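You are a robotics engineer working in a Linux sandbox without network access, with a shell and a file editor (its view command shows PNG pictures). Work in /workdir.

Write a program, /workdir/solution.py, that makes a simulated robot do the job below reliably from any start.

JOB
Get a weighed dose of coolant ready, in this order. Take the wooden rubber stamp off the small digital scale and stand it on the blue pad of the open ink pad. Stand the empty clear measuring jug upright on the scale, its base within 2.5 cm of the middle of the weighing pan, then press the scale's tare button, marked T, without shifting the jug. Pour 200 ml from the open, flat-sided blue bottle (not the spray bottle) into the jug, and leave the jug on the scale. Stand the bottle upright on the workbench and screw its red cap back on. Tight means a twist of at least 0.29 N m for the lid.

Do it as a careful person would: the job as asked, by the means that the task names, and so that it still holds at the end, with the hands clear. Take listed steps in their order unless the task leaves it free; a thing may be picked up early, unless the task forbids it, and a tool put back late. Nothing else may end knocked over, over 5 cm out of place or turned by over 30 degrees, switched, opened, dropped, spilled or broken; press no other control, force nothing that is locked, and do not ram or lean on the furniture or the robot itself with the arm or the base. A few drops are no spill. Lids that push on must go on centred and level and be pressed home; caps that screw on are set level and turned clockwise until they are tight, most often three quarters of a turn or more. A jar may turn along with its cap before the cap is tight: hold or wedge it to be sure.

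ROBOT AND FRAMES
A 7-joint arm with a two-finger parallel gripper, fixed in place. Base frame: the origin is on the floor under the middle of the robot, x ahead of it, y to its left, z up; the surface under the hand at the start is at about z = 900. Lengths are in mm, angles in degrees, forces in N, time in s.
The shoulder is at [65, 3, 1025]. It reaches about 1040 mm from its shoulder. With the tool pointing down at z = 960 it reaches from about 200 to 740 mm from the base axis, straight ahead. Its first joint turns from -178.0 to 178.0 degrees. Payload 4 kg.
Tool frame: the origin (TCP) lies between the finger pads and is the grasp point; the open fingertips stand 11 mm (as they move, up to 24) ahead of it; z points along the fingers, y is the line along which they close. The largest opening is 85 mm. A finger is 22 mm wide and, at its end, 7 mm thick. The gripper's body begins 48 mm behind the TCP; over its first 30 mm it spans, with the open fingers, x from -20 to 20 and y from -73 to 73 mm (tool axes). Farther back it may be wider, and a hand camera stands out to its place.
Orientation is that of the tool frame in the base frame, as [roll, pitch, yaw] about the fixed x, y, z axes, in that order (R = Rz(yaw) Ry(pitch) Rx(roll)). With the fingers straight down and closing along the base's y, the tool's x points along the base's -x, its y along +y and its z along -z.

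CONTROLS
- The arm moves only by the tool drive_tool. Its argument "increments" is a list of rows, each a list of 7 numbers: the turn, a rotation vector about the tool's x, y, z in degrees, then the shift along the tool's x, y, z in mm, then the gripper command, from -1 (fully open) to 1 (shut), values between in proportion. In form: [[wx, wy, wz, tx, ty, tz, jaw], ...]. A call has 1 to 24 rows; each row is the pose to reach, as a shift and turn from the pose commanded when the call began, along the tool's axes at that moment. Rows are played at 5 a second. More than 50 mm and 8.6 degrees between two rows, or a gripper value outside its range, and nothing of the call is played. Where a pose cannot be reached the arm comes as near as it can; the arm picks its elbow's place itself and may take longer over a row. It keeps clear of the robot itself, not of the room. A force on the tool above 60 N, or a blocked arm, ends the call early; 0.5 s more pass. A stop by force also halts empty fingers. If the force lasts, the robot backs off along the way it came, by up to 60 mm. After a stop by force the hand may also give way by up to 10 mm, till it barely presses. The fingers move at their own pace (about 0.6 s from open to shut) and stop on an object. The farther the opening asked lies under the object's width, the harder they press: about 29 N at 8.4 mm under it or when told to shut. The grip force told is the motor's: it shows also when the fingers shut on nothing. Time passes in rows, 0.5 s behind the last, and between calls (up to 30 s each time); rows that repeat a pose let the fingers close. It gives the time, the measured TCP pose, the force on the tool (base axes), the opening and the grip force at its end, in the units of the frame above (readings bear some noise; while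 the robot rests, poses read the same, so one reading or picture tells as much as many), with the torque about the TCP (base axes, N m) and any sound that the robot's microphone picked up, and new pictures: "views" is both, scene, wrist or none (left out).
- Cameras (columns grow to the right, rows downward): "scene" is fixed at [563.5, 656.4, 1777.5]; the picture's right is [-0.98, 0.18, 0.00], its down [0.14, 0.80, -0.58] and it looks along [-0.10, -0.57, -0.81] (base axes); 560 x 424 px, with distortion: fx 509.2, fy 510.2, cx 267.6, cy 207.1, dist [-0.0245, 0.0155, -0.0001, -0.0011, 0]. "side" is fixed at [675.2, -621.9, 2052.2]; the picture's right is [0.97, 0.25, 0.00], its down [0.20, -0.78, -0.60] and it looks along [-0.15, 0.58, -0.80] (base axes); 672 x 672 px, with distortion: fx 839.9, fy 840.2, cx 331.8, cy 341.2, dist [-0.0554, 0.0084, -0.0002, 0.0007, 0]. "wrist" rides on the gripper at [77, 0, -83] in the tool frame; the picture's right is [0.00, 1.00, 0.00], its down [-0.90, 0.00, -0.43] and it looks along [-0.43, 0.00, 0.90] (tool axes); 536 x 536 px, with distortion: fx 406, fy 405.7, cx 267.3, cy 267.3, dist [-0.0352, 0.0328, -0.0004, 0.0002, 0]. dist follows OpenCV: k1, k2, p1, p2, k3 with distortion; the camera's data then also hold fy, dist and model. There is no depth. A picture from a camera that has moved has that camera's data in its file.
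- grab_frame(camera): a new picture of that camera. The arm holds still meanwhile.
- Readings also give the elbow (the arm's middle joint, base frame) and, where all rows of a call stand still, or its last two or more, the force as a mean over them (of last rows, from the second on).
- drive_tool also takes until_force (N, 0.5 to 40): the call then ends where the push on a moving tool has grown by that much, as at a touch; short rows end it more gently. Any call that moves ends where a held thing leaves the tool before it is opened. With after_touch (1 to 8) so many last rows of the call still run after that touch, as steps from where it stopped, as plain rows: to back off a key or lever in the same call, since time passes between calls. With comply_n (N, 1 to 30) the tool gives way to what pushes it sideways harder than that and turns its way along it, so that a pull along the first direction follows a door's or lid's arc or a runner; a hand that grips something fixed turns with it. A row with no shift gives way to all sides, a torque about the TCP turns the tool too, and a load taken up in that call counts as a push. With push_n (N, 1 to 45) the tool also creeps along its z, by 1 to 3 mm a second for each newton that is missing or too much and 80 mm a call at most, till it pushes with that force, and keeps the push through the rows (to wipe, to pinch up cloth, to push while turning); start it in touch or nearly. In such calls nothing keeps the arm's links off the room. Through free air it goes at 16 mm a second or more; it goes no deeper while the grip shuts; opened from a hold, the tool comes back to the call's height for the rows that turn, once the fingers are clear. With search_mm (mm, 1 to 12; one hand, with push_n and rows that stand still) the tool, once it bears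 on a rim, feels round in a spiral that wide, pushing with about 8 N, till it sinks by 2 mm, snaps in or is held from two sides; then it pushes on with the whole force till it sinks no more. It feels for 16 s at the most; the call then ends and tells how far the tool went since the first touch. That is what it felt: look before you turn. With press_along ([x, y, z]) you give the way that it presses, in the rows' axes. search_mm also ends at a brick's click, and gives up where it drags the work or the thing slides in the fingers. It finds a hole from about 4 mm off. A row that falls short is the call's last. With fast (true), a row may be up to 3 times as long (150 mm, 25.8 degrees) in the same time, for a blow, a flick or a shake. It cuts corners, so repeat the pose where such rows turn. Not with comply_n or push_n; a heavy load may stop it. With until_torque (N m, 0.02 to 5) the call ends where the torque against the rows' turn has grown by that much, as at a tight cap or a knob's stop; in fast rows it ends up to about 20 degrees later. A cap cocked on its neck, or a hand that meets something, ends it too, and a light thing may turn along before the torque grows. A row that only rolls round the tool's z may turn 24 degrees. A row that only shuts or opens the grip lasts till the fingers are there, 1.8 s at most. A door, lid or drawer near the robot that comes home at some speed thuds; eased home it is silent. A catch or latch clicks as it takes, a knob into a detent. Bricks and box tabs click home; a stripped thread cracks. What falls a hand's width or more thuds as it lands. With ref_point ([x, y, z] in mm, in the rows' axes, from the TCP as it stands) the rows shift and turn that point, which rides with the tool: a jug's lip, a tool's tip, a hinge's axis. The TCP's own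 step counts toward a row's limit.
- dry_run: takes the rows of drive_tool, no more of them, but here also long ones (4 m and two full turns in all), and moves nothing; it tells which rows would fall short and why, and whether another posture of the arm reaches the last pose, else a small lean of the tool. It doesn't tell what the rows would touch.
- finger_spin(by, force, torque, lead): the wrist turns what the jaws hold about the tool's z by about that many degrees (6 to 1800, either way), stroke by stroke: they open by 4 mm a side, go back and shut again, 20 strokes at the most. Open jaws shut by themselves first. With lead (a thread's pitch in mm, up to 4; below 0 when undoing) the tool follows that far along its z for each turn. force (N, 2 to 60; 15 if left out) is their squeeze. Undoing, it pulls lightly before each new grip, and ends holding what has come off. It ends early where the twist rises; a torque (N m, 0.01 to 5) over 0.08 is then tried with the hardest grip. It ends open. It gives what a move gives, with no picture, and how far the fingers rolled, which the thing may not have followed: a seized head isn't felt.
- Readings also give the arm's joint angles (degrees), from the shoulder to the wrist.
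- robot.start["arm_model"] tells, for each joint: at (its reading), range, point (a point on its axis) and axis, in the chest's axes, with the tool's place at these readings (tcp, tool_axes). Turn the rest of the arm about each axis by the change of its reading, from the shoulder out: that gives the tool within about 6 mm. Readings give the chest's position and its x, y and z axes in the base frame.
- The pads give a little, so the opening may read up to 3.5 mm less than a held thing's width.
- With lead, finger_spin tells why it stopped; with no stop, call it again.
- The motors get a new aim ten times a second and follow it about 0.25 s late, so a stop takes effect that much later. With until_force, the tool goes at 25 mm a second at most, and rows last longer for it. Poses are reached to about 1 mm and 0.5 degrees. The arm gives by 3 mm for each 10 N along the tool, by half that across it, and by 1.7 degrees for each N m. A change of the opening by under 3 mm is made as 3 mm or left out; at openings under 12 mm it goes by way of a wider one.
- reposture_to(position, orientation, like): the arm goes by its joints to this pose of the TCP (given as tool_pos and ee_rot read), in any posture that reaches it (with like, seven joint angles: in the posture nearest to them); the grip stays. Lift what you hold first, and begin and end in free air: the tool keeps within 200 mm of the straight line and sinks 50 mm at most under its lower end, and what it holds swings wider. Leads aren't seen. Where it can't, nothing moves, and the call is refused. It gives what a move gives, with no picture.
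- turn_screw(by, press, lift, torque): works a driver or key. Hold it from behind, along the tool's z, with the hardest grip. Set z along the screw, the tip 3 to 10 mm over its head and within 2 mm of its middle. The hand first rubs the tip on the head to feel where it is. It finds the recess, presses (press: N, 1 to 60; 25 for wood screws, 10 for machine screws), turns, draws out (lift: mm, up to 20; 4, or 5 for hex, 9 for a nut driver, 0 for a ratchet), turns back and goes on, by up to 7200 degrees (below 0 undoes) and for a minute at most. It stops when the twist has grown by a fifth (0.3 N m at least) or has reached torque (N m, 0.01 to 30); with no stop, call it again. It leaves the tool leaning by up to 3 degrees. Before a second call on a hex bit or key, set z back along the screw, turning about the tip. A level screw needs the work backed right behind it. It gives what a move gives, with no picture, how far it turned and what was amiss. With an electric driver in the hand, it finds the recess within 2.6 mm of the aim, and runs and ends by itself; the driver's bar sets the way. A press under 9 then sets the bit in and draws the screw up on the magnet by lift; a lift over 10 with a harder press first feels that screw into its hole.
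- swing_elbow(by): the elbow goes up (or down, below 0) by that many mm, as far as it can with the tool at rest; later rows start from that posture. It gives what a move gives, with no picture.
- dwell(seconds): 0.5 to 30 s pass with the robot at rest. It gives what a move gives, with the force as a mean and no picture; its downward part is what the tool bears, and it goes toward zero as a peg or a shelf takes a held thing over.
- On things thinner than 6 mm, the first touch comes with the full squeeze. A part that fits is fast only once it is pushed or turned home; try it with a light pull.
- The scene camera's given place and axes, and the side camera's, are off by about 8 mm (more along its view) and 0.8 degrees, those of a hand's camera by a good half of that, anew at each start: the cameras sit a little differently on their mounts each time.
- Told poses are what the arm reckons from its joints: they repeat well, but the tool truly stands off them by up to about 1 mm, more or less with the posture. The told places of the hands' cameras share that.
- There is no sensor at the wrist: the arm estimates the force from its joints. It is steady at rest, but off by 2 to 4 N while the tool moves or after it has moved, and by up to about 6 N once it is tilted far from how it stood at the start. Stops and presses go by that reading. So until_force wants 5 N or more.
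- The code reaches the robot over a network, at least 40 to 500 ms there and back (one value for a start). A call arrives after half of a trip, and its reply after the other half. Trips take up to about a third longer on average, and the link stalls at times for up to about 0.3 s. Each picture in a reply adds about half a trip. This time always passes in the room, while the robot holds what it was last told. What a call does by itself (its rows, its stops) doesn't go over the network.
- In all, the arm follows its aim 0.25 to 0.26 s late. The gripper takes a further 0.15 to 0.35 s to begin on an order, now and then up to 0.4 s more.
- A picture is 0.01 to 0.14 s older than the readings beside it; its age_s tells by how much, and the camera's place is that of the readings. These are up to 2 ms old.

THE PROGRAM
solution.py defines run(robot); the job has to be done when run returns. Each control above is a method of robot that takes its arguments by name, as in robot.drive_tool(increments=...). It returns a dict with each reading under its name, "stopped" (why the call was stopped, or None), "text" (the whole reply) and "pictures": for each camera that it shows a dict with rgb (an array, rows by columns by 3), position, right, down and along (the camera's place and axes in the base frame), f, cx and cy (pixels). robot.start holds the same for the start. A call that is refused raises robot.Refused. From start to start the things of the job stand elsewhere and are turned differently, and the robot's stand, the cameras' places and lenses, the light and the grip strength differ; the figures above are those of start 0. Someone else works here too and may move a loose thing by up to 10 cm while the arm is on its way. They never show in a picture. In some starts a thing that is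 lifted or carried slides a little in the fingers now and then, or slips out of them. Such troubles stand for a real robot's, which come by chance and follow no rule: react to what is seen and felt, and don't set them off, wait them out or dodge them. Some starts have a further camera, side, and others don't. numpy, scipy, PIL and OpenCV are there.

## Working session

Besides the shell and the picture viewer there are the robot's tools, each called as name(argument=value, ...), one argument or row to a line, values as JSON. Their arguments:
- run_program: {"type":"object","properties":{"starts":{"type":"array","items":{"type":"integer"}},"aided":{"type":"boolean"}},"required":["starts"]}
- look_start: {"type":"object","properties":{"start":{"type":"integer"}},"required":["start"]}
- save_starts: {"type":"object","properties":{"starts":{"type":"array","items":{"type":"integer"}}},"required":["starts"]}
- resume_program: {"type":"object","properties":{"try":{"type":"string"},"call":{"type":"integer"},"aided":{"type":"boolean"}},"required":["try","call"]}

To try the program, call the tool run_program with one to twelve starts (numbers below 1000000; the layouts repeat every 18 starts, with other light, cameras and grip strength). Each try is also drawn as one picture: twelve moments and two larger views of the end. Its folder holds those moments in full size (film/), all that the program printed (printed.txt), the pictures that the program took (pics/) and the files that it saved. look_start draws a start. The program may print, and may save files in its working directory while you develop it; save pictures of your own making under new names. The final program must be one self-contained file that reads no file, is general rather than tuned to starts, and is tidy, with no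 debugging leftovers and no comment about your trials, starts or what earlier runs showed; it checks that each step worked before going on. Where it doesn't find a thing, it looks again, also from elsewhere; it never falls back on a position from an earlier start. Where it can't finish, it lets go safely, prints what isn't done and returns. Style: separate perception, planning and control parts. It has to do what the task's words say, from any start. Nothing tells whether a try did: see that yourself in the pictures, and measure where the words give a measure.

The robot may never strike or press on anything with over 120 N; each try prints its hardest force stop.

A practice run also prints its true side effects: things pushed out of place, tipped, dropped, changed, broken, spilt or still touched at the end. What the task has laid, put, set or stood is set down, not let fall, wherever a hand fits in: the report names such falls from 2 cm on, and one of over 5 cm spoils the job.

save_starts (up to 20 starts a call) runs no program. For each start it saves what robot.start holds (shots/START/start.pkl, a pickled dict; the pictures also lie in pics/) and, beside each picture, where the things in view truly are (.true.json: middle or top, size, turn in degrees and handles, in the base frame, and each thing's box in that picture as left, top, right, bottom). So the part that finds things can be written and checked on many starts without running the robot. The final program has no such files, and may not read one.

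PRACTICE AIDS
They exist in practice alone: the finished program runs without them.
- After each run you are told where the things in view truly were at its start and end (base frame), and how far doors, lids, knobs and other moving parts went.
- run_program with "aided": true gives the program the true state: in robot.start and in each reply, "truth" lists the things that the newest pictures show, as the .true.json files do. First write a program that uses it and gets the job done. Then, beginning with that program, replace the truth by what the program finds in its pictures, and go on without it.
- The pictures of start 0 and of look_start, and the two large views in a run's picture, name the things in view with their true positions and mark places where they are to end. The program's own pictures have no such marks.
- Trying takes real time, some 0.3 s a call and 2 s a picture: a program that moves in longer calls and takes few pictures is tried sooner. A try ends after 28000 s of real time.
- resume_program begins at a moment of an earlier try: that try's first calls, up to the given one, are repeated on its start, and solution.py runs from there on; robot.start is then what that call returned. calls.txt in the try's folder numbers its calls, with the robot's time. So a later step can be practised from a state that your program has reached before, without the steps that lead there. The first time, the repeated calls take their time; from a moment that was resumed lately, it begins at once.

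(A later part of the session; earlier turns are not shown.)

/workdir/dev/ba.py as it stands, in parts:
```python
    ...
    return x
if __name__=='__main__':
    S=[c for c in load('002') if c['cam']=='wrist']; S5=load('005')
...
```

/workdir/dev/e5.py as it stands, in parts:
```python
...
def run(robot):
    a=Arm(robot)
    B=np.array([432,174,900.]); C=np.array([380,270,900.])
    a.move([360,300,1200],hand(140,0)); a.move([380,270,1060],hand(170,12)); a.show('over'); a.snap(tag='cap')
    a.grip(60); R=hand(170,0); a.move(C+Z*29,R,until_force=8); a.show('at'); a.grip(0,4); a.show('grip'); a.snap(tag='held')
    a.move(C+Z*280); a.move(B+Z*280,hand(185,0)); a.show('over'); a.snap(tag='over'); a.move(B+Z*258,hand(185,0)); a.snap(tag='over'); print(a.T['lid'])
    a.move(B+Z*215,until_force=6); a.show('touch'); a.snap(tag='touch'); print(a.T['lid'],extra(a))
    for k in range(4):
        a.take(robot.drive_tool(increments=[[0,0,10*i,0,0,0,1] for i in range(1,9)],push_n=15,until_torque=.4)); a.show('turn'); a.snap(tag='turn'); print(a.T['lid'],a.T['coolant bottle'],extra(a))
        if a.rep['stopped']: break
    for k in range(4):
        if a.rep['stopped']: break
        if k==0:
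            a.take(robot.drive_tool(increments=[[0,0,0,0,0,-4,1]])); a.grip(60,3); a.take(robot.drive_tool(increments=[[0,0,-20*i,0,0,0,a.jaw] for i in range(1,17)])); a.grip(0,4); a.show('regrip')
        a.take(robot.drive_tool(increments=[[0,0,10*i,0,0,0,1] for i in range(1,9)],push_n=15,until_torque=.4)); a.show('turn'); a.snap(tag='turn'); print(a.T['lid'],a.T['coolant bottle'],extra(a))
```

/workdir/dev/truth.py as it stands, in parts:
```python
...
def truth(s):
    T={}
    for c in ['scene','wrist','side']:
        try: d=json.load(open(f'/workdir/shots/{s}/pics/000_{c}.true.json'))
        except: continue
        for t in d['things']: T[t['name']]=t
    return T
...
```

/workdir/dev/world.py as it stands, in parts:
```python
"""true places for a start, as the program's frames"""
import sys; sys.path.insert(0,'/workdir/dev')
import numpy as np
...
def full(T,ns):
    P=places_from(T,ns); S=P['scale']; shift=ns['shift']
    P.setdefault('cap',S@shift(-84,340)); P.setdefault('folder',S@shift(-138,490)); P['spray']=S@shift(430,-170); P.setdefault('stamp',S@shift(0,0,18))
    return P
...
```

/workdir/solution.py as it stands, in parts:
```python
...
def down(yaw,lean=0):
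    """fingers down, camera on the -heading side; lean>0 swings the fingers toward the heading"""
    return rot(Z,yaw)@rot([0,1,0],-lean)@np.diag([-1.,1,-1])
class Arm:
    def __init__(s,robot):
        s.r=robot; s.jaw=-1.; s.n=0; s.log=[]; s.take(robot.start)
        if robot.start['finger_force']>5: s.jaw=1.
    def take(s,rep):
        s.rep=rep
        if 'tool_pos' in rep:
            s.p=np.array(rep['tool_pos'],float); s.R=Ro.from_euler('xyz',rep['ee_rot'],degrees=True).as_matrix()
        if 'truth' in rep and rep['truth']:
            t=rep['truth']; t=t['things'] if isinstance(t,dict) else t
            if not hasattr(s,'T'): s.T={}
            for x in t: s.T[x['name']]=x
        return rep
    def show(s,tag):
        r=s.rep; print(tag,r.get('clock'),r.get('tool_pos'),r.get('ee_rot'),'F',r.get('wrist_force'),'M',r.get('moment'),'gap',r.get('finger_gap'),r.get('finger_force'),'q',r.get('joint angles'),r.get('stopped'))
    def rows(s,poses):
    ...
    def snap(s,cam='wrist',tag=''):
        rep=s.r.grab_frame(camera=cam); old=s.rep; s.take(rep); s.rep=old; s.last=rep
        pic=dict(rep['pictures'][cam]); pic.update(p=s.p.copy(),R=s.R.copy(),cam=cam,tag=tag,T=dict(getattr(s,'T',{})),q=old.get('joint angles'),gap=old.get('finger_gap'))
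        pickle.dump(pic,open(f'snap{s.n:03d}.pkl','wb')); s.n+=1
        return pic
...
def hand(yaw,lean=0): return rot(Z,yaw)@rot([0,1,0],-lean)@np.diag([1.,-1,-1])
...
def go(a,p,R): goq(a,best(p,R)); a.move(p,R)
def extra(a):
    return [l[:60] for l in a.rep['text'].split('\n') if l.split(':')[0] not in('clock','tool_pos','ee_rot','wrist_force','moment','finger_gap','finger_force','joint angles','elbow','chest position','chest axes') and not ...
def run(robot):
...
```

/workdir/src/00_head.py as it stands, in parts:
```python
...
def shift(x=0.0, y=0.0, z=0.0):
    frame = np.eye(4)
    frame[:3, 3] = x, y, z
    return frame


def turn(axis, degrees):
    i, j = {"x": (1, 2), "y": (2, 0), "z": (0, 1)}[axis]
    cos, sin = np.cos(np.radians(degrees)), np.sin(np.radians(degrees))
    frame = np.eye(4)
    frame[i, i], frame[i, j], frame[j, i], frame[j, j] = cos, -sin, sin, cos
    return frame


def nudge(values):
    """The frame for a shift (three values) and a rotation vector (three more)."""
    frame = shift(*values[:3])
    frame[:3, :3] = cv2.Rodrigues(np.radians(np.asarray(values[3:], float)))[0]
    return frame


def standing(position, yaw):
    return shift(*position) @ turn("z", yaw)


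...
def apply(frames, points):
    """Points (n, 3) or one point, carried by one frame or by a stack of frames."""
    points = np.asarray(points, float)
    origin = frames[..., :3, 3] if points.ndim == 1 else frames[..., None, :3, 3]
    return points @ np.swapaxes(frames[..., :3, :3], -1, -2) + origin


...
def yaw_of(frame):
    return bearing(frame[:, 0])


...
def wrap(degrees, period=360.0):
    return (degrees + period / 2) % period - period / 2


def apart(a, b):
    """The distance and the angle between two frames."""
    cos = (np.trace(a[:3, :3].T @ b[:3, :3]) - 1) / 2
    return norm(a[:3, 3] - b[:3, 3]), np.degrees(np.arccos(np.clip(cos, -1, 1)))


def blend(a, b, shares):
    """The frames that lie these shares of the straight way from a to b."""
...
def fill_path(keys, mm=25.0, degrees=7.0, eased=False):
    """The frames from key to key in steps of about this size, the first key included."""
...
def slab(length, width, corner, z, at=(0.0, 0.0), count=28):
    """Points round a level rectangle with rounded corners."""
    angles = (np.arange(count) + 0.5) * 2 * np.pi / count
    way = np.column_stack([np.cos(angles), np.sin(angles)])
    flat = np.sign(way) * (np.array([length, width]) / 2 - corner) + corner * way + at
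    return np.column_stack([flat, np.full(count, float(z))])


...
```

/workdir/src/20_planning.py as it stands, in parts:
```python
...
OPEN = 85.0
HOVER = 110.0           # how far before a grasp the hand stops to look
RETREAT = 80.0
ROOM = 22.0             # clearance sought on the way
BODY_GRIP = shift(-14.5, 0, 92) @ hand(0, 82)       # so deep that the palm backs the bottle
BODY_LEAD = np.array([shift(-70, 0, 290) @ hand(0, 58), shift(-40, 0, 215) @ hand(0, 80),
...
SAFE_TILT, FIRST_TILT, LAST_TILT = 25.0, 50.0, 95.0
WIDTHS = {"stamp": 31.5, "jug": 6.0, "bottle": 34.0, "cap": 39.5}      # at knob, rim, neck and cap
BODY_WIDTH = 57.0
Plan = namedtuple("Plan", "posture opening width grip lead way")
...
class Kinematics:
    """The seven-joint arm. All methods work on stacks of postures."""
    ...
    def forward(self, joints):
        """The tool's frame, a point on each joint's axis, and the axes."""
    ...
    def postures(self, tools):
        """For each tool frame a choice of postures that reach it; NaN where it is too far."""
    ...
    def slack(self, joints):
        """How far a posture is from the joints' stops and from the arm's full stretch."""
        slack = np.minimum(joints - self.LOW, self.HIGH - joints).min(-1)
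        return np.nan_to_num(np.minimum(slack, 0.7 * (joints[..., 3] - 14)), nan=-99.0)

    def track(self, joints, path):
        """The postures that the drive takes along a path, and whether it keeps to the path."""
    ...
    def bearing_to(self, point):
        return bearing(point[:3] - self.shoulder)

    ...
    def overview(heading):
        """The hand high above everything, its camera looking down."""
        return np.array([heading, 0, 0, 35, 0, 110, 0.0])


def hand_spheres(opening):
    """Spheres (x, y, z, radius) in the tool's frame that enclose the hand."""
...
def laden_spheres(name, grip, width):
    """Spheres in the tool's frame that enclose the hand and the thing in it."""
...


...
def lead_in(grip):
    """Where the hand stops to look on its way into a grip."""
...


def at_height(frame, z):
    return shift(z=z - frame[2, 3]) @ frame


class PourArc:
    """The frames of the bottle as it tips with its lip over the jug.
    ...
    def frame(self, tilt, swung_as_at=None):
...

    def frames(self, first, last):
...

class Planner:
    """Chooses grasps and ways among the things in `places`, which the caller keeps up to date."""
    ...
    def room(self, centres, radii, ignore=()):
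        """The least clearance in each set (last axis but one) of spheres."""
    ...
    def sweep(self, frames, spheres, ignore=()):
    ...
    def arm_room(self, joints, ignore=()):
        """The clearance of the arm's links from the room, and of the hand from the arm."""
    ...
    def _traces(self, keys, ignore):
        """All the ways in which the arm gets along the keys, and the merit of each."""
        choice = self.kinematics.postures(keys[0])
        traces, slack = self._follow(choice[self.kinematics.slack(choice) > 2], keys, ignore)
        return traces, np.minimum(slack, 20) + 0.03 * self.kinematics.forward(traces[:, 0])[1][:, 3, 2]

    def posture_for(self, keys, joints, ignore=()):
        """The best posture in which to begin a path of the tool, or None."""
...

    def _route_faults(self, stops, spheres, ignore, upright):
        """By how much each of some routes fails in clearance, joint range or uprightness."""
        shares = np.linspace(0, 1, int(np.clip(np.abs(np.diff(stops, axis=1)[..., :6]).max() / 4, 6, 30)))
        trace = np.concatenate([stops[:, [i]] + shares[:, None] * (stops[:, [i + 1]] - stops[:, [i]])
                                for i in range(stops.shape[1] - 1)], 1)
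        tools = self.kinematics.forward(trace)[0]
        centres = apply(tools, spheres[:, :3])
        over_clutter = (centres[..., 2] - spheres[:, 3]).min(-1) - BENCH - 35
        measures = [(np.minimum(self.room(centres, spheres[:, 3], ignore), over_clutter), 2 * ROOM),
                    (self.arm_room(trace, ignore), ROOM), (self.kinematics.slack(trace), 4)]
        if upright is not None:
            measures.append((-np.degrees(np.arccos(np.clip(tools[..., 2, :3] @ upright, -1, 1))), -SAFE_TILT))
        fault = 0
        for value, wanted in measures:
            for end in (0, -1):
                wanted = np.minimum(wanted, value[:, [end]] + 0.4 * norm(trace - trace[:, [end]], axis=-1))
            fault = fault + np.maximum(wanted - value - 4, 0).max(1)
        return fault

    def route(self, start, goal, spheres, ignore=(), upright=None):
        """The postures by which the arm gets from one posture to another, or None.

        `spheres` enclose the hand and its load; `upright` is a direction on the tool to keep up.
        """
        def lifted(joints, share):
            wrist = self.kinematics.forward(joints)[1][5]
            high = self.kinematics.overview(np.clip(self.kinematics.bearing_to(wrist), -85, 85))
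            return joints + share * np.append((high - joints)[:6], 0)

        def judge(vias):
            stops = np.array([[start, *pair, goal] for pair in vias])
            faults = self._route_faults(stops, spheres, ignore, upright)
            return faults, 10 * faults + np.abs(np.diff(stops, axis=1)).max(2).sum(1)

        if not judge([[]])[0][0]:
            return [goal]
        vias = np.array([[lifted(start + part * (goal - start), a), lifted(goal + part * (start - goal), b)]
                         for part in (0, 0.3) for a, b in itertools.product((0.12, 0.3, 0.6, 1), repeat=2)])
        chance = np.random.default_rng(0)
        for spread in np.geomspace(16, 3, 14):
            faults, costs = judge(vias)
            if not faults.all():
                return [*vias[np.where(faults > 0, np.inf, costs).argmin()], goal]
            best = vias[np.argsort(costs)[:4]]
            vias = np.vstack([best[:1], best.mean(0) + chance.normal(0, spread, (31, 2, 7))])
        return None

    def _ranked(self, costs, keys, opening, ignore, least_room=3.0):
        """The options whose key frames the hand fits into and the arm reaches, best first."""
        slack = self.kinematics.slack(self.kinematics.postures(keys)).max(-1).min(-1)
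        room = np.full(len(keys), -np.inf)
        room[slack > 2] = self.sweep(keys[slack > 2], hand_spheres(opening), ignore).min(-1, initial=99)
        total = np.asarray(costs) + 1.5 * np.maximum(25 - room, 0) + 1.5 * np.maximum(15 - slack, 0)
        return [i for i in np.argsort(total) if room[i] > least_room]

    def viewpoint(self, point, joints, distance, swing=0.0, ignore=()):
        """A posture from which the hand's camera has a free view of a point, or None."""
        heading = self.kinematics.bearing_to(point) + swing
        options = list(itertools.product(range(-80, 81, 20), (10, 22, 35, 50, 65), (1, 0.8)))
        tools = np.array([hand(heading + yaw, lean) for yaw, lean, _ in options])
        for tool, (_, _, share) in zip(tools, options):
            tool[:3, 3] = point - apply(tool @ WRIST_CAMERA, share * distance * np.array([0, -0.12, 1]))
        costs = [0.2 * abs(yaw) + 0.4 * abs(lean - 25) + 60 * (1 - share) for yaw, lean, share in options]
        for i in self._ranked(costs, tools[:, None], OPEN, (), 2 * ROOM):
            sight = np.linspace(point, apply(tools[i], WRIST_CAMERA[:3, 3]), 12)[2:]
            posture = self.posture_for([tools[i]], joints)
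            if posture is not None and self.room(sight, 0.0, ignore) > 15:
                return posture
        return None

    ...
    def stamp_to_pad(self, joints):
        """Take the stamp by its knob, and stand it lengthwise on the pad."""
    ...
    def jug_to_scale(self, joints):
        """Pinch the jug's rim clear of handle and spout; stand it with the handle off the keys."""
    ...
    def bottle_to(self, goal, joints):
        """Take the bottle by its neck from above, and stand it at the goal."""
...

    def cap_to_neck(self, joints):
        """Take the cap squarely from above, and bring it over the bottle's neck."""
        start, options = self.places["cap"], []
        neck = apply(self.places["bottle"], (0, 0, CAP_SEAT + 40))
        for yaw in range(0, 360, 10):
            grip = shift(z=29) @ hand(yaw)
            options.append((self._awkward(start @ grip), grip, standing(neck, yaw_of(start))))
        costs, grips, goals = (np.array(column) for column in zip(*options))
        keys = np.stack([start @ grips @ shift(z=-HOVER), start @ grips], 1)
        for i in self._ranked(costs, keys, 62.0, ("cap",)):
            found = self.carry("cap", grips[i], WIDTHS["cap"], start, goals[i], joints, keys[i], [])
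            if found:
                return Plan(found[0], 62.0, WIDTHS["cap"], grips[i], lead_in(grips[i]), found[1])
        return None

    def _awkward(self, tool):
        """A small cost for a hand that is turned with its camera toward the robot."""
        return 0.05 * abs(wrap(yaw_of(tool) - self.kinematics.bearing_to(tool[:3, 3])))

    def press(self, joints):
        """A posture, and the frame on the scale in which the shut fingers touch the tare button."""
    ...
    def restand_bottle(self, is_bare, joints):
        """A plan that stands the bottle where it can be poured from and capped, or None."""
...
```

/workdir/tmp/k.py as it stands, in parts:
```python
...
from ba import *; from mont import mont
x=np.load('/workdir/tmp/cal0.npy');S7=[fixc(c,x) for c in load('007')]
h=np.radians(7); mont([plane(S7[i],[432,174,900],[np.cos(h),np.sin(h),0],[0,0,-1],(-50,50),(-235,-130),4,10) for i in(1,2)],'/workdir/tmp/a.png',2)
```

```bash
cd /workdir && cat > src/30_control.py <<'EOF'
# ======================================================================================
# Control
# ======================================================================================

class Setback(Exception):
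    """Something went wrong that a new attempt at the step may mend."""


def need(value, trouble):
    if value is None or value is False or value is np.False_:
        raise Setback(trouble)
    return value


class Arm:
    """The robot's controls in terms of frames, with the latest readings."""

    MOST_ROWS = 24

    def __init__(self, robot, kinematics):
        self.robot, self.kinematics = robot, kinematics
        self.jaw = -1.0
        self._note(robot.start)

    def _note(self, reply):
        self.tool = shift(*reply["tool_pos"])
        self.tool[:3, :3] = Rotation.from_euler("xyz", reply["ee_rot"], degrees=True).as_matrix()
        self.joints = np.array(reply["joint angles"], float)
        self.gap, self.squeeze = reply["finger_gap"], reply["finger_force"]
        self.force, self.moment = np.array(reply["wrist_force"]), np.array(reply["moment"])
        self.clock, self.stopped, self.text = reply["clock"], reply.get("stopped"), reply.get("text", "")
        self.pictures = reply.get("pictures", {})

    def picture(self, camera):
        return self.robot.grab_frame(camera=camera)["pictures"][camera]

    def wait(self, seconds):
        self._note(self.robot.dwell(seconds=seconds))

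    def drive(self, path, **options):
        """Play the frames of a path as the rows of one call."""
        steps = inv(self.tool) @ np.array(path)
        turns = Rotation.from_matrix(steps[:, :3, :3]).as_rotvec(degrees=True)
        self._play(np.column_stack([turns, steps[:, :3, 3]]), **options)

    def _play(self, rows, **options):
        increments = [[*map(float, row), self.jaw] for row in rows]
        self._note(self.robot.drive_tool(increments=increments, **options))

    def move(self, *keys, pace=1.0):
        """Go through these frames along straight lines, easing in and out of each."""
        keys = list(keys)
        while keys:
            rows = []
            while keys:
                here = rows[-1] if rows else self.tool
                leg = fill_path([here, keys[0]], 31 * pace, 5.4 * pace, eased=True)[1:]
                if len(leg) > self.MOST_ROWS:
                    keys.insert(0, blend(here, keys[0], [0.5])[0])
                elif len(rows) + len(leg) > self.MOST_ROWS:
                    break
                else:
                    rows.extend(leg)
                    keys.pop(0)
            self.drive(rows)
            distance, angle = apart(self.tool, rows[-1])
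            need(not self.stopped, f"the arm was stopped ({self.stopped})")
            need(distance < 10 and angle < 4, "the arm fell short of its way")

    def feel(self, key, force, mm=5.0, **options):
        """Go straight toward a frame, and tell whether the hand touched something first."""
        distance, _ = apart(self.tool, key)
        self.drive(fill_path([self.tool, key], max(mm, distance / 23.5), 5)[1:], until_force=force, **options)
        return self.stopped is not None

    def roll(self, degrees, step, **options):
        """Turn about the tool's own axis; clockwise from above for a hand that points down."""
        angles = np.linspace(0, degrees, 1 + int(np.clip(np.ceil(abs(degrees) / step), 1, self.MOST_ROWS)))[1:]
        self._play([[0, 0, angle, 0, 0, 0] for angle in angles], **options)

    def hold_still(self, rows, **options):
        self._play(np.zeros((rows, 6)), **options)

    def grip(self, opening):
        jaw = float(1 - 2 * opening / OPEN)
        if jaw != self.jaw:
            self.jaw = jaw
            self.hold_still(2)

    def repose(self, joints, hop=60.0):
        """Go to a posture along a straight line in the joints."""
        start = self.joints
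        count = max(1, int(np.ceil(np.abs(joints - start)[:6].max() / hop)))
        for posture in np.linspace(start, joints, count + 1)[1:]:
            tool = self.kinematics.forward(posture)[0]
            angles = Rotation.from_matrix(tool[:3, :3]).as_euler("xyz", degrees=True)
            try:
                self._note(self.robot.reposture_to(position=tool[:3, 3].tolist(), orientation=angles.tolist(),
                                                   like=posture.tolist()))
            except self.robot.Refused as refusal:
                need(hop > 10, f"the arm refused a move ({refusal})")
                return self.repose(joints, min(hop, np.abs(joints - start)[:6].max()) / 2)
            need(not self.stopped, f"the arm was stopped ({self.stopped})")
            need(np.abs(self.joints - posture).max() < 25, "the arm took another posture than planned")


EOF
cat > src/40_job.py <<'EOF'
class Job:
    """The steps of the job. Each looks before it acts, checks its result and can be done anew."""

    def __init__(self, robot):
        self.kinematics = Kinematics(robot.start["chest position"])
        self.arm = Arm(robot, self.kinematics)
        self.eyes = Eyes()
        self.fixed_cameras = [name for name in robot.start["pictures"] if name != "wrist"]
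        self.places = {}            # the frame of each thing, as last seen
        self.doubtful = set()       # things that may not be there any more
        self.planner = Planner(self.kinematics, self.places)
        self.held = None            # the name of the thing in the hand
        self.trail = []             # frames of the tool, by which a held thing came
        self.way_in = []            # frames of the tool, by which the hand came up to a thing

    # ---- looking

    def look(self):
        return self.eyes.hand_view(self.arm.picture("wrist"), self.arm.tool, self.arm.gap)

    def travel(self, posture, **options):
        route = self.planner.route(self.arm.joints, posture, hand_spheres(self.arm.gap), **options)
        for stop in need(route, "there is no free way for the arm"):
            self.arm.repose(stop)

    def look_round(self):
        heading = np.clip(self.kinematics.bearing_to(self.arm.tool[:3, 3]), -70, 70)
        self.travel(self.kinematics.overview(heading), floor=BENCH + 450)
        views = []
        for heading in np.linspace(70, -70, 5) * (1 if heading > 0 else -1):
            self.arm.repose(self.kinematics.overview(heading))
            views.append(self.look())
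        return views

    def look_at(self, name, distance, swing=0.0, height=40.0):
        point = apply(self.places[name], (0, 0, height))
        posture = self.planner.viewpoint(point, self.arm.joints, distance, swing, (name, "stamp"))
        self.travel(need(posture, f"there is no view of the {name}"))
        return self.look()

    def survey(self):
        self.arm.grip(OPEN)
        views = self.look_round()
        self.places.update(self.eyes.find_all(views))
        views += [self.look_at("scale", 400, swing) for swing in (-55, 55)]
        self.eyes.calibrate(views)
        self.places.update(self.eyes.find_all(views))

    def confirm(self, name, slack=12.0, view=None):
        """Check in a new picture that a thing is still in its place, and note just where."""
        found = self.eyes.fit(name, [view or self.look()], self.places[name])
        self.doubtful.add(name)
        need(found, f"the {name} is no longer where it was")
        distance, angle = apart(found, self.places[name])
        self.places[name] = found
        need(distance < slack and angle < slack, f"the {name} has moved")
        self.doubtful.discard(name)

    def locate(self, name):
        views = []
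        for distance, swing in ((420, 0), (450, 50), (450, -50)):
            views.append(self.look_at(name, distance, swing))
            found = self.eyes.find(name, views, self.places[name])
            if found is not None:
                self.places[name] = found
                self.doubtful.discard(name)
                return
        raise Setback(f"the {name} is not to be seen")

    # ---- handling

    def come_up(self, name, plan):
        """Bring the hand before a thing, looking at each stop that the thing is still there."""
        self.travel(plan.posture)
        self.arm.grip(plan.opening)
        for number, lead in enumerate(plan.lead):
            if number:
                self.arm.move(self.places[name] @ lead)
            self.way_in.append(self.arm.tool)
            self.confirm(name)

    def check_hold(self, width):
        need(abs(self.arm.gap - width) < 4.5, f"the {self.held} is not in the fingers as it should be")

    def take(self, name, plan):
        self.come_up(name, plan)
        self.doubtful.add(name)
        need(not self.arm.feel(self.places[name] @ plan.grip, 9), f"the hand met something at the {name}")
        self.arm.grip(0)
        self.held, self.trail = name, [self.arm.tool]
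        self.check_hold(plan.width)

    def carry(self, keys, width, pace=0.8):
        for key in keys:
            self.arm.move(key, pace=pace)
            self.trail.append(self.arm.tool)
            self.check_hold(width)

    def set_down(self, tool, opening):
        """Lower the held thing till it stands, with the tool about at this frame, and let go."""
        self.arm.move(shift(z=min(28, self.arm.tool[2, 3] - tool[2, 3])) @ tool, pace=0.8)
        need(self.arm.feel(shift(z=-14) @ tool, 5, 2.5), f"the {self.held} found nothing to stand on")
        self.release(opening)

    def release(self, opening):
        self.arm.grip(opening)
        self.held, self.trail = None, []

    def back_out(self):
        way, self.way_in = self.way_in[::-1], []
        self.arm.move(*way)

    def transfer(self, name, plan, onto=None):
        """Move a thing by a plan, and see where it stands then."""
        self.take(name, plan)
        self.carry(plan.way[:-1] @ plan.grip, plan.width)
        goal = plan.way[-1]
        if onto:
            on_it = inv(self.places[onto]) @ goal
            self.confirm(onto)
            goal = self.places[onto] @ on_it
        self.set_down(goal @ plan.grip, plan.opening)
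        self.places[name] = goal
        self.way_in = [self.arm.tool @ shift(z=-RETREAT)]
        self.back_out()
        self.confirm(name)

    def recover(self):
        """Put back what is held, and bring the hand into the open."""
        if self.held and self.arm.gap < 2.5:
            self.way_in = [shift(z=30) @ self.arm.tool @ shift(z=-RETREAT)]
            self.release(50)
        elif self.held:
            if len(self.trail) > 1:
                self.arm.move(*self.trail[:0:-1], pace=0.8)
                self.set_down(self.trail[0], min(OPEN, self.arm.gap + 32))
            self.release(min(OPEN, self.arm.gap + 32))
        self.back_out()
        self.arm.grip(OPEN)

    # ---- the steps

    def move_stamp(self):
        if not stamp_is_on_pad(self.places):
            self.transfer("stamp", need(self.planner.stamp_to_pad(self.arm.joints), "the pad is out of reach"), "pad")
            need(stamp_is_on_pad(self.places), "the stamp is not squarely on the pad")

    def move_jug(self):
        if not jug_is_on_pan(self.places):
            self.transfer("jug", need(self.planner.jug_to_scale(self.arm.joints), "the jug is out of reach"), "scale")
            need(jug_is_on_pan(self.places), "the jug is not in the middle of the pan")

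    def tare(self):
        plan = need(self.planner.press(self.arm.joints), "the tare button is out of reach")
        self.come_up("scale", plan)
        need(self.arm.feel(self.places["scale"] @ plan.grip @ shift(z=9), 6, 2.5), "the fingers missed the button")
        self.back_out()
        self.arm.grip(OPEN)
        self.look()

    def pour(self):
        pour = self.planner.pour()
        if pour is None:
            plan = self.planner.restand_bottle(self.eyes.is_bare, self.arm.joints)
            self.transfer("bottle", need(plan, "there is no room to take the bottle"))
            pour = need(self.planner.pour(), "there is no room to take the bottle")
        self.places["bottle"] = pour.bottle
        self.take("bottle", pour.plan)
        self.carry(pour.plan.way @ BODY_GRIP, BODY_WIDTH, pace=0.6)
        self.look()
        came_by = [self.arm.joints]
        for stop in pour.route:
            self.arm.repose(stop)
            came_by.append(self.arm.joints)
        self.look()
        arc = PourArc(self.places["scale"], self.places["jug"], BODY_GRIP, pour.side)
        self.dose(arc, pour)
        for stop in came_by[::-1]:
            self.arm.repose(stop)
        self.set_down(self.trail[0], OPEN)
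        self.back_out()
        self.confirm("bottle")

    def put_cap_on(self):
        plan = need(self.planner.cap_to_neck(self.arm.joints), "the cap is out of reach")
        self.take("cap", plan)
        self.carry(plan.way @ plan.grip, plan.width)
        self.confirm("bottle")
        self.arm.roll(self.arm.joints[6] - 165, 20)
        self.confirm("bottle")
        seat = standing(apply(self.places["bottle"], (0, 0, CAP_SEAT + 29)), 0) @ hand(yaw_of(self.arm.tool))
        self.arm.move(shift(z=22) @ seat)
        self.look()
        need(self.arm.feel(shift(z=-8) @ seat, 6, 2.0), "the cap missed the neck")
        self.look()
        push = float(0.88 * self.arm.squeeze)
        self.arm.hold_still(3, push_n=push)
        for _ in range(4):
            self.arm.roll(80, 12, push_n=push, until_torque=0.33)
            self.look()
            if self.arm.stopped:
                break
        self.arm.roll(20, 5, push_n=push)
        self.look()
        self.arm.drive([self.arm.tool @ shift(z=-0.3 * push)])
        self.release(OPEN)
        self.way_in = [self.arm.tool @ shift(z=-45)]
        self.back_out()
        self.look()

    def attempt(self, step, tries=5):
        for _ in range(tries):
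            try:
                for name in sorted(self.doubtful):
                    self.locate(name)
                step()
                return True
            except Setback as setback:
                print(f"Setback: {setback}.")
                self.recover()
        return False


def stamp_is_on_pad(places):
    foot = apply(inv(places["pad"]) @ places["stamp"], slab(62, 32, 1, 0))
    return bool((np.abs(foot[:, :2]) < (47, 28)).all())


def jug_is_on_pan(places):
    return bool(norm((places["jug"] - places["scale"])[:2, 3]) < 13)


def run(robot):
    job = Job(robot)
    for step in (job.survey, job.move_stamp, job.move_jug, job.tare, job.pour, job.put_cap_on):
        if not job.attempt(step):
            print("Not done", step.__name__)
            return
EOF
python - <<'EOF'
p='/workdir/src/20_planning.py'; s=open(p).read()
s=s.replace("def _route_faults(self, stops, spheres, ignore, upright):","def _route_faults(self, stops, spheres, ignore, upright, floor):").replace(".min(-1) - BENCH - 35",".min(-1) - floor")
s=s.replace("ignore=(), upright=None):","ignore=(), upright=None, floor=BENCH + 35):").replace("self._route_faults(stops, spheres, ignore, upright)","self._route_faults(stops, spheres, ignore, upright, floor)")
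open(p,'w').write(s)
EOF
cat > dev/rec.py <<'EOF'


# ---------------------------------------------------------------- dev recorder
import pickle as _pk, sys as _sys, time as _time, traceback as _tb
np.set_printoptions(precision=1, suppress=True, linewidth=200)
class Rec:
    def __init__(s, robot):
        s.r = robot; s.start = robot.start; s.Refused = robot.Refused; s.log = []; s.T = {}; s.last = robot.start; s.f = open('trace.txt', 'w')
        s.note('start', {}, robot.start)
    def note(s, name, kw, rep):
        t = rep.get('truth')
        if t:
            for x in (t['things'] if isinstance(t, dict) else t): s.T[x['name']] = x
        if 'tool_pos' in rep: s.last = rep
        fr = _sys._getframe(); st = []
        while fr: st.append(fr.f_code.co_name); fr = fr.f_back
        st = [x for x in st[2:][::-1] if x[0] not in '<_' and x not in ('run', 'main', 'attempt', 'picture')]
        e = dict(name=name, where='/'.join(st), kw=kw, T=dict(s.T), rep={k: v for k, v in s.last.items() if k not in ('pictures', 'truth')}, taken=rep.get('taken'))
        e['pics'] = {c: {**p, 'rgb': cv2.imencode('.png', p['rgb'], [cv2.IMWRITE_PNG_COMPRESSION, 0])[1]} for c, p in (rep.get('pictures') or {}).items()}
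        J = globals().get('JOB')
        if J is not None and hasattr(J, 'places'): e['places'] = dict(J.places)
        s.log.append(e)
        r = s.last
        if name == 'grab_frame': line = '      picture ' + kw['camera']
        else:
            extra = [l[:150] for l in rep.get('text', '').split('\n') if l.split(':')[0] not in ('clock', 'tool_pos', 'ee_rot', 'wrist_force', 'moment', 'finger_gap', 'finger_force', 'joint angles', 'elbow', 'chest position', 'chest axes', 'mean force') and not l.startswith('joints allow')]
            line = f"{r['clock']:.1f} {name[:6]} p{r['tool_pos']} F{r['wrist_force']} Mz{r['moment'][2]} gap {r['finger_gap']}/{r['finger_force']} q{[round(x) for x in r['joint angles']]} {extra or ''}"
        print(len(s.log) - 1, e['where'], line, file=s.f, flush=True)
    def __getattr__(s, name):
        f = getattr(s.r, name)
        def call(**kw):
            try: rep = f(**kw)
            except s.Refused as x:
                print('REFUSED', name, x, file=s.f, flush=True); raise
            s.note(name, kw, rep); return rep
        return call
_init = Job.__init__
def _new_init(self, robot):
    global JOB
    JOB = self; _init(self, robot)
Job.__init__ = _new_init
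_run = run
def run(robot):
    global REC
    REC = Rec(robot); t = _time.time()
    try: globals().get('dev_run', _run)(REC)
    except Exception: _tb.print_exc(file=_sys.stdout)
    finally:
        _pk.dump(REC.log, open('log.pkl', 'wb')); print('calls', len(REC.log), 'pictures', sum(len(e['pics']) for e in REC.log), 'clock', REC.last['clock'], 'real', round(_time.time() - t), 'cpu', round(_time.process_time()))
EOF
cat > dev/stub.py <<'EOF'


# ---------------------------------------------------------------- dev: truth in place of perception
def _places():
    T = REC.T; P = {}
    def foot(t): return [t['centre'][0],t['centre'][1],t['foot_top_z'][0]]
    if 'bench scale pan' in T: t=T['bench scale pan']; P['scale']=standing([*t['top'][:2],900],t['yaw']+90)
    if 'rubber stamp' in T: t=T['rubber stamp']; P['stamp']=standing(foot(t),t['yaw'])
    if 'ink' in T: t=T['ink']; P['pad']=standing([*t['top'][:2],900],t['yaw'])
    if 'measuring jug' in T: t=T['measuring jug']; P['jug']=standing(foot(t),t['yaw'])@shift(-14)
    if 'coolant bottle' in T: t=T['coolant bottle']; P['bottle']=standing(foot(t),t['yaw'])
    if 'lid' in T: t=T['lid']; P['cap']=standing(foot(t),0)
    if 'folder bending handle' in T:
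        t=T['folder bending handle']; a=t['axis']; P['folder']=standing([*t['handles'][0][:2],900],np.degrees(np.arctan2(a[1],a[0]))-90)
        P['spray']=P['folder']@shift(568,-660)
    return P
class Eyes:
    def hand_view(s,*a): return 1
    def find_all(s,v): return _places()
    def calibrate(s,v): pass
    def fit(s,name,v,guess):
        f=_places()[name]
        if name in('stamp','pad','bottle') and apart(f,guess)[1]>90: f=f@turn('z',180)
        d=apart(f,guess)
        if d[0]>3 or d[1]>3: print('  ',REC.last['clock'],name,'off by',(f-guess)[:3,3],round(d[1]))
        return f
    find=fit
    def is_bare(s,p,r):
        x,y,_=apply(inv(_places()['folder']),p)+[-138,490,0]; return x-r>-152 and y-r>-170
def _dose(self,arc,pour):
    self.arm.move(*(arc.frames(SAFE_TILT,42)[1::2]@BODY_GRIP)); self.look(); self.arm.move(arc.frame(SAFE_TILT)@BODY_GRIP)
Job.dose=_dose
_carry=Job.carry
def _carry2(self,keys,width,pace=.8):
    for k in keys:
        try: _carry(self,[k],width,pace)
        finally:
            self.look(); t=REC.T[dict(stamp='rubber stamp',jug='measuring jug',bottle='coolant bottle',cap='lid')[self.held]]
            print('    held',self.held,REC.last['clock'],apply(inv(self.arm.tool),t['centre']),'tilt',t['tilt'],'dyaw',round(wrap(t['yaw']-yaw_of(self.arm.tool))),'foot',t['foot_top_z'][0],'gap',self.arm.gap,self.arm.squeeze)
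Job.carry=_carry2
EOF
cat > dev/weigh.py <<'EOF'
def dev_run(robot):
    job=Job(robot)
    def weigh():
        home=job.places['bottle']
        plan=need(job.planner.bottle_to(standing(apply(job.places['scale'],(10,0,18)),yaw_of(home)),job.arm.joints),'no plan')
        job.take('bottle',plan); job.carry(plan.way[:-1]@plan.grip,plan.width)
        trail=job.trail; job.set_down(plan.way[-1]@plan.grip,60); job.arm.wait(1)
        job.arm.picture('side' if 'side' in job.fixed_cameras else 'scene'); job.look()
        job.arm.grip(0); job.held='bottle'; job.trail=trail; job.recover()
    for step in (job.survey, job.move_stamp, weigh, job.move_jug, job.tare, job.pour, job.put_cap_on):
        print(step.__name__,job.arm.clock)
        if not job.attempt(step,3) and step is not weigh: print('Not done'); return
EOF
cat > dev/build.sh <<'EOF'
#!/bin/bash
# usage: build.sh [dev parts...]
cd /workdir; cat src/*.py > solution.py
for p in "$@"; do cat dev/$p.py >> solution.py; done
python -m py_compile solution.py && wc -l solution.py; rm -rf __pycache__
EOF
chmod +x dev/build.sh; dev/build.sh stub weigh rec
cat > dev/fake.py <<'EOF'
"""kinematic stand-in for the robot, to catch errors before a real try"""
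import sys; sys.path.insert(0,'/workdir/dev')
from world import *; from truth import *
import os
ns={}; exec(compile(open('/workdir/solution.py').read(),'solution.py','exec'),ns); globals().update({k:v for k,v in ns.items() if k not in('start','truth')})
class Fake:
    class Refused(Exception): pass
    def __init__(s,n,P=None):
        st=start(n); s.K=Kinematics(st['chest position']); s.q=np.array(st['joint angles']); s.P=P or full(truth(n),ns); s.gap=85; s.held=None; s.t=0; s.start=s.rep(); s.start['pictures']={'wrist':0,'scene':0}; s.worst=(999,)
    def tool(s): return s.K.forward(s.q)[0]
    def rep(s,stopped=None):
        T=s.tool()
        if s.held: s.P[s.held]=T@s.g
        return {'tool_pos':T[:3,3],'ee_rot':Rotation.from_matrix(T[:3,:3]).as_euler('xyz',degrees=True),'joint angles':s.q,'finger_gap':s.gap,'finger_force':29,'wrist_force':[0,0,0],'moment':[0,0,0.4],'clock':s.t,'stopped':stopped,'text':'click','chest position':[0,0,1024.8]}
    def check(s,trace,what):
        pl=Planner(s.K,s.P); T=s.K.forward(trace)[0]
        if what=='repose':
            sp=laden_spheres(s.held,inv(s.g),s.gap) if s.held else hand_spheres(s.gap)
            s.worst=min(s.worst,(round(min(pl.sweep(T,sp,(s.held,)).min(),pl.arm_room(trace,(s.held,)).min())),what,round(s.t)))
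    def grab_frame(s,camera): return {'pictures':{camera:0}}
    def dwell(s,seconds): s.t+=seconds; return s.rep()
    def reposture_to(s,position,orientation,like):
        s.check(np.linspace(s.q,like,30),'repose'); s.t+=np.abs(s.q-like).max()/20+1; s.q=np.array(like); return s.rep()
    def drive_tool(s,increments,**kw):
        R=np.array(increments); assert 1<=len(R)<=24
        T=s.tool(); path=np.array([T@nudge([*r[3:6],*r[:3]]) for r in R]); stop=None
        for a,b,r in zip([T,*path],path,R):
            d,an=apart(a,b); assert d<=50 and an<=(8.6 if np.abs(r[[0,1,3,4,5]]).max()>0 else 24),(d,an)
        if 'until_force' in kw and R[0,6]==1: path=path[:-4]; stop='touch'
        if 'until_torque' in kw and s.q[6]<0: stop='torque'
        tr,k=s.K.track(s.q[None],np.concatenate([path,path[-1:]])); s.q=np.clip(tr[0,-1],s.K.LOW,s.K.HIGH); s.t+=.2*len(R)+.7
        if s.K.slack(tr).min()<0: print('   slack',s.K.slack(tr).min().round(1),tr[0,s.K.slack(tr).argmin()].round(),s.t)
        want=(1-R[-1,6])*42.5
        if want==0 and s.gap>0 and not s.held:
            s.gap=0; T=s.tool()
            for n in('stamp','jug','bottle','cap'):
                if Planner(s.K,{n:s.P[n]}).room(apply(T,[[0,0,12.]]),0)<6: s.held=n; s.g=inv(T)@s.P[n]; s.gap=57 if n=='bottle' and T[2,3]<1050 else WIDTHS[n]
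        elif want>0:
            if s.held and s.held!='cap':
                f=s.P[s.held]; s.P[s.held]=at_height(f,min((900,914,918),key=lambda z:abs(z-4-f[2,3])))
            s.held=None; s.gap=want
        return s.rep(stop)
if __name__=='__main__':
    os.chdir('/workdir/tmp'); ns['Job'].carry=ns['_carry']
    for n in [int(a) for a in sys.argv[1:]] or range(18):
        f=Fake(n); ns['_places']=lambda:dict(f.P)
        class R: last={'clock':0}
        ns['REC']=R
        print('==',n); ns.get('dev_run',ns['_run'])(f); print('time',round(f.t),'worst',f.worst)
EOF
timeout 550 python dev/fake.py 2>&1 | grep -v "^survey\|^move_\|^tare\|^pour\|^put_\|^weigh"
```

```text
1130 solution.py
== 0
time 255 worst (18, 'repose', 219)
== 1
time 255 worst (22, 'repose', 28)
== 2
time 220 worst (22, 'repose', 90)
== 3
time 256 worst (23, 'repose', 184)
== 4
time 259 worst (23, 'repose', 185)
== 5
time 249 worst (23, 'repose', 170)
== 6
time 269 worst (19, 'repose', 39)
== 7
time 259 worst (15, 'repose', 20)
== 8
time 240 worst (21, 'repose', 164)
== 9
time 242 worst (19, 'repose', 21)
== 10
time 263 worst (20, 'repose', 183)
== 11
time 268 worst (23, 'repose', 192)
== 12
time 270 worst (23, 'repose', 195)
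== 13
time 274 worst (23, 'repose', 200)
== 14
time 273 worst (23, 'repose', 194)
== 15
time 258 worst (23, 'repose', 186)
== 16
   slack -3.1 [  23.   40.  129.   83.  -35.  120. -127.] 240.06806471881822
Setback: the arm fell short of its way.
   0 cap off by [ -84.  -101.   215.2] 130
   slack -10.9 [ 11.  56. 140.  93. -42. 128. -99.] 284.09818679032503
   slack -4.9 [   6.   59.  145.   92.  -44.  122. -114.] 285.59818679032503
   slack -0.8 [   6.   59.  145.   91.  -44.  118. -114.] 286.498186790325
   slack -4.9 [   7.   55.  147.   83.  -43.  122. -117.] 288.89818679032504
Setback: the arm fell short of its way.
   0 cap off by [-43.6 -84.2  13.9] 166
time 332 worst (5, 'repose', 289)
== 17
time 261 worst (6, 'repose', 39)
```

```bash
cd /workdir && python - <<'EOF'
p='/workdir/src/20_planning.py'; s=open(p).read()
a=s.index("    def cap_to_neck"); b=s.index("    def _awkward")
s=s[:a]+'''    def lift_cap(self, joints):
        """Take the cap squarely from above, and lift it."""
        start = self.places["cap"]
        grips = np.array([shift(z=CAP_GRIP) @ hand(yaw) for yaw in range(0, 360, 10)])
        keys = np.stack([start @ grips @ shift(z=-share * HOVER) for share in (1, 0.5, 0.25, 0)], 1)
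        for i in self._ranked([self._awkward(tool) for tool in keys[:, 0]], keys, 62.0, ("cap",)):
            posture = self.posture_for(keys[i], joints, ("cap",))
            if posture is not None:
                return Plan(posture, 62.0, WIDTHS["cap"], grips[i], lead_in(grips[i]), [shift(z=HOVER) @ start])
        return None

    def capping_posture(self, above):
        """The hand upright over the bottle's neck, its wrist wound back for a long turn, or None."""
        point = apply(self.places["bottle"], (0, 0, CAP_SEAT + CAP_GRIP + above))
        tool = shift(*point) @ hand(self.kinematics.bearing_to(point) + 160)
        keys = [tool] + [tool @ shift(z=above) @ turn("z", angle) for angle in range(0, 321, 80)]
        return self.posture_for(keys, self.kinematics.overview(self.kinematics.bearing_to(point)), ("cap", "bottle"))

'''+s[b:]
s=s.replace("BODY_GRIP = shift","CAP_GRIP = 29.0         # height of the tool's origin over the foot of the held cap\nBODY_GRIP = shift",1)
open(p,'w').write(s)
p='/workdir/src/40_job.py'; s=open(p).read()
s=s.replace("self.planner.cap_to_neck(","self.planner.lift_cap(")
s=s.replace('''        self.confirm("bottle")
        self.arm.roll(self.arm.joints[6] - 165, 20)
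''','''        self.travel(need(self.planner.capping_posture(42), "the neck is out of reach"), laden_spheres("cap", plan.grip, plan.width), ignore=("cap",))
''')
s=s.replace('''    def travel(self, posture, **options):
        route = self.planner.route(self.arm.joints, posture, hand_spheres(self.arm.gap), **options)''','''    def travel(self, posture, spheres=None, **options):
        spheres = hand_spheres(self.arm.gap) if spheres is None else spheres
        route = self.planner.route(self.arm.joints, posture, spheres, **options)''')
open(p,'w').write(s)
p='/workdir/dev/fake.py'; s=open(p).read()
s=s.replace("s.worst=min(s.worst,(round(min(pl.sweep(T,sp,(s.held,)).min(),pl.arm_room(trace,(s.held,)).min())),what,round(s.t)))","a,b=pl.sweep(T,sp,(s.held,)),pl.arm_room(trace,(s.held,)); s.worst=min(s.worst,(round(a.min()),'hand',int(a.argmin()),round(s.t)),(round(b.min()),'arm',int(b.argmin()),round(s.t),str(trace[b.argmin()].round())))")
open(p,'w').write(s)
EOF
dev/build.sh stub weigh rec; timeout 550 python dev/fake.py 2>&1 | grep -v "^survey\|^move_\|^tare\|^pour\|^put_\|^weigh" | paste - -
```

```text
1134 solution.py
== 0	time 256 worst (18, 'hand', 29, 219)
== 1	   slack -2.2 [  53.    6.   22.   84.   -2.   91. -177.] 257.28117256451515
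time 261 worst (22, 'arm', 0, 32, '[118.  15. 118.  79.   6.  96. -58.]')	== 2
   slack -4.6 [ -47.   -1.   -4.   91.   -0.   90. -180.] 221.6743962611676	   slack -0.0 [ -47.   -1.   -4.   90.   -0.   92. -175.] 222.5743962611676
   slack -0.1 [ -47.   -0.   -4.   81.   -0.  100. -175.] 224.9743962611676	time 225 worst (22, 'hand', 29, 90)
== 3	   slack -0.7 [  69.   37.   70.   41.  -40.  118. -159.] 260.1591779487878
time 260 worst (23, 'hand', 0, 192)	== 4
   slack -2.0 [  47.   39.   68.   37.  -41.  119. -161.] 266.4315808991346	Setback: the arm fell short of its way.
   0 cap off by [162.   54.  215.2] 123	Setback: the cap is out of reach.
Setback: the cap is out of reach.	Not done
time 275 worst (23, 'hand', 0, 192)	== 5
time 255 worst (23, 'hand', 0, 177)	== 6
time 276 worst (19, 'hand', 27, 39)	== 7
time 258 worst (15, 'arm', 0, 24, '[-22. -22. -45.  84.   4. 100. -58.]')	== 8
time 249 worst (21, 'hand', 3, 171)	== 9
time 244 worst (19, 'arm', 0, 24, '[-52. -14. -86.  73.   4.  96. -57.]')	== 10
   slack -2.2 [  85.   39.   68.   36.  -42.  119. -161.] 266.4767940257902	Setback: the arm fell short of its way.
   0 cap off by [198.8  11.  215.2] 130	Setback: the cap is out of reach.
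Setback: the cap is out of reach.	Not done
time 277 worst (20, 'arm', 0, 220, '[  74.   17.  -41.   91.   68.   93. -108.]')	== 11
time 277 worst (23, 'hand', 0, 199)	== 12
   slack -2.8 [  55.    5.   20.   85.   -2.   90. -178.] 270.3387650768547	time 274 worst (23, 'hand', 0, 204)
== 13	   slack -0.4 [  73.   37.   70.   42.  -39.  117. -159.] 279.67912886112975
time 280 worst (23, 'hand', 0, 207)	== 14
time 276 worst (23, 'hand', 0, 201)	== 15
time 259 worst (23, 'hand', 0, 193)	== 16
   slack -0.3 [-163.  -47.  -51.   90.  -40.  117.  -94.] 244.83377977311798	   slack -4.9 [-168.  -52.  -47.   90.  -43.  122. -108.] 246.33377977311798
   slack -0.9 [-168.  -51.  -47.   89.  -42.  118. -108.] 247.233779773118	   slack -5.3 [-169.  -47.  -46.   80.  -42.  122. -111.] 249.633779773118
Setback: the arm fell short of its way.	   0 cap off by [ -94.7 -134.2  217. ] 134
   slack -0.3 [-163.  -47.  -51.   90.  -40.  117.  -94.] 295.2477039337531	   slack -4.9 [-168.  -52.  -47.   90.  -43.  122. -108.] 296.7477039337531
   slack -0.9 [-168.  -51.  -47.   89.  -42.  118. -108.] 297.64770393375306	   slack -5.3 [-169.  -47.  -46.   80.  -42.  122. -111.] 300.0477039337531
Setback: the arm fell short of its way.	   0 cap off by [-0. -0.  0.] 110
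   slack -0.3 [-163.  -47.  -51.   90.  -40.  117.  -94.] 351.4436918323222	   slack -4.9 [-168.  -52.  -47.   90.  -43.  122. -108.] 352.9436918323222
   slack -0.9 [-168.  -51.  -47.   89.  -42.  118. -108.] 353.8436918323222	   slack -5.3 [-169.  -47.  -46.   80.  -42.  122. -111.] 356.2436918323222
Setback: the arm fell short of its way.	Not done
time 356 worst (23, 'hand', 0, 185)	== 17
time 265 worst (6, 'hand', 29, 39)	
```

```bash
cd /workdir && python - <<'EOF'
p='/workdir/src/20_planning.py'; s=open(p).read()
a=s.index("        tool = shift(*point) @ hand(self.kinematics.bearing_to(point) + 160)"); b=s.index("    def _awkward")
s=s[:a]+'''        heading = self.kinematics.bearing_to(point)
        choice = self.kinematics.postures(shift(*point) @ hand(heading + 165))
        choice = choice[self.kinematics.slack(choice) > 1]
        return choice[norm(choice - self.kinematics.overview(heading), axis=1).argmin()] if len(choice) else None

'''+s[b:]
open(p,'w').write(s)
p='/workdir/dev/fake.py'; s=open(p).read()
s=s.replace("        s.check(np.linspace","        if os.environ.get('V'): print('   ',round(s.t),np.round(like),np.round(position))\n        s.check(np.linspace")
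open(p,'w').write(s)
EOF
dev/build.sh stub weigh rec; V=1 timeout 550 python dev/fake.py 1 17 2>&1 | grep -A22 "^==" 
```

```text
1135 solution.py
== 1
survey 0
    0 [-12.   0.   0.  35.   0. 110.   0.] [ 410.  -76. 1450.]
    9 [-70.   0.   0.  35.   0. 110.   0.] [ 184. -336. 1450.]
    13 [-35.   0.   0.  35.   0. 110.   0.] [ 354. -204. 1450.]
    16 [ -0.   0.   0.  35.   0. 110.   0.] [ 418.    1. 1450.]
    19 [ 35.   0.   0.  35.   0. 110.   0.] [ 352.  206. 1450.]
    21 [ 70.   0.   0.  35.   0. 110.   0.] [ 181.  337. 1450.]
    24 [ 94.   7.  59.  57.   3. 103. -29.] [ 371.  248. 1300.]
    28 [118.  15. 118.  79.   6.  96. -58.] [ 380.   34. 1236.]
    32 [88. -1. 92. 79.  1. 97.  1.] [ 404.  -19. 1197.]
    36 [ 58. -16.  67.  79.  -4.  97.  61.] [ 374.  -70. 1236.]
move_stamp 39.84114958026507
    40 [ 21. -13.  10.  99.  13.  79. -14.] [ 367.  -16. 1165.]
    45 [-17. -10. -48. 119.  31.  62. -89.] [ 367.   27. 1070.]
weigh 68.927186183842
    69 [ -6.  11. -63.  66.  10. 109.  -4.] [ 307.  223. 1233.]
move_jug 104.90720232110556
    105 [ -4. -22. -20.  86. -17.  94.  22.] [ 259.  179. 1256.]
    108 [ 7. 22.  0. 63. -3. 83. -7.] [ 591.   76. 1143.]
tare 129.25950489525212
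    129 [-14.  -3.   7.  89.  -7.  81.  21.] [ 411.  -95. 1168.]
    131 [-36.  -3.   0. 101. -10.  82.  12.] [ 328. -129. 1096.]
--
== 17
survey 0
    0 [-33.   0.   0.  35.   0. 110.   0.] [ 360. -196. 1450.]
    8 [-70.   0.   0.  35.   0. 110.   0.] [ 184. -336. 1450.]
    11 [-35.   0.   0.  35.   0. 110.   0.] [ 354. -204. 1450.]
    14 [ -0.   0.   0.  35.   0. 110.   0.] [ 418.    1. 1450.]
    17 [ 35.   0.   0.  35.   0. 110.   0.] [ 352.  206. 1450.]
    19 [ 70.   0.   0.  35.   0. 110.   0.] [ 181.  337. 1450.]
    22 [ 44.  22.  27.  60.  24.  93. -76.] [ 559.   71. 1214.]
    27 [ 4. 22. 13. 59. -5. 95.  4.] [ 552.  -35. 1157.]
    32 [-37.  22.   0.  59. -35.  97.  83.] [ 544. -140. 1214.]
move_stamp 36.7305485723934
    37 [-22.  13.   0.  84. -22.  64.  48.] [ 571.  -96. 1125.]
    39 [ -7.   4.   0. 109.  -8.  31.  13.] [ 559.  -40. 1070.]
weigh 61.01191023673545
    61 [ 8.  8.  0. 66.  0. 95. -2.] [ 477.   56. 1230.]
move_jug 94.78573921717518
    95 [ 8. -5.  0. 76. -0. 86.  0.] [ 436.   50. 1256.]
    96 [  8.  13.   0.  79. -18.  71.  40.] [ 543.  161. 1136.]
tare 119.47473214238477
    119 [-21.  31.   5.  50. -21.  93.  54.] [ 614. -137. 1145.]
    121 [-19.  31.  13.  53. -21.  94.  38.] [ 593. -163. 1120.]
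    123 [-16.  36.  21.  58. -23.  92.  26.] [ 582. -179. 1052.]
```

```bash
cd /workdir && python - <<'EOF'
p='/workdir/src/20_planning.py'; s=open(p).read()
s=s.replace('''        return traces, np.minimum(slack, 20) + 0.03 * self.kinematics.forward(traces[:, 0])[1][:, 3, 2]
''','''        elbow_height = self.kinematics.forward(traces[:, 0])[1][:, 3, 2]
        return traces, np.minimum(slack, 20) + 0.03 * elbow_height - 0.06 * np.abs(traces[:, 0, 2])
''').replace("least_room=3.0","least_room=11.0")
open(p,'w').write(s)
EOF
dev/build.sh stub weigh rec; timeout 550 python dev/fake.py 2>&1 | grep -v "^survey\|^move_\|^tare\|^pour\|^put_\|^weigh" | tr '\n' ' ' | sed 's/==/\n/g'
```

```text
1136 solution.py

 0 time 252 worst (23, 'hand', 0, 192) 
 1 time 257 worst (23, 'hand', 0, 196) 
 2 time 229 worst (22, 'hand', 29, 94) 
 3 time 265 worst (23, 'hand', 0, 196) 
 4 time 276 worst (23, 'hand', 0, 198) 
 5 time 257 worst (23, 'hand', 0, 179) 
 6 time 276 worst (20, 'hand', 29, 40) 
 7 time 262 worst (15, 'arm', 0, 24, '[-22. -22. -45.  84.   4. 100. -58.]') 
 8 time 247 worst (21, 'hand', 3, 171) 
 9 time 250 worst (23, 'arm', 0, 204, '[  43.   13.  -69.  101.   69.   91. -109.]') 
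 10 Setback: the jug is out of reach. Setback: the jug is out of reach. Setback: the jug is out of reach. Not done time 106 worst (45, 'hand', 0, 68) 
 11 time 282 worst (23, 'hand', 0, 203) 
 12 time 273 worst (23, 'hand', 0, 203) 
 13 time 281 worst (23, 'hand', 0, 208) 
 14 time 280 worst (23, 'hand', 0, 202) 
 15 time 264 worst (23, 'hand', 0, 194) 
 16 Setback: the jug is out of reach. Setback: the jug is out of reach. Setback: the jug is out of reach. Not done time 95 worst (45, 'hand', 0, 60) 
 17 time 276 worst (6, 'hand', 29, 40) 
```

```bash
cd /workdir && sed -i 's/least_room=11.0/least_room=5.0/' src/20_planning.py && python - <<'EOF'
p='/workdir/src/40_job.py'; s=open(p).read()
s=s.replace('''        self.travel(plan.posture)
        self.arm.grip(plan.opening)
''','''        self.arm.grip(plan.opening)
        self.travel(plan.posture)
''')
open(p,'w').write(s)
EOF
dev/build.sh stub weigh rec
```

```text
1136 solution.py
```

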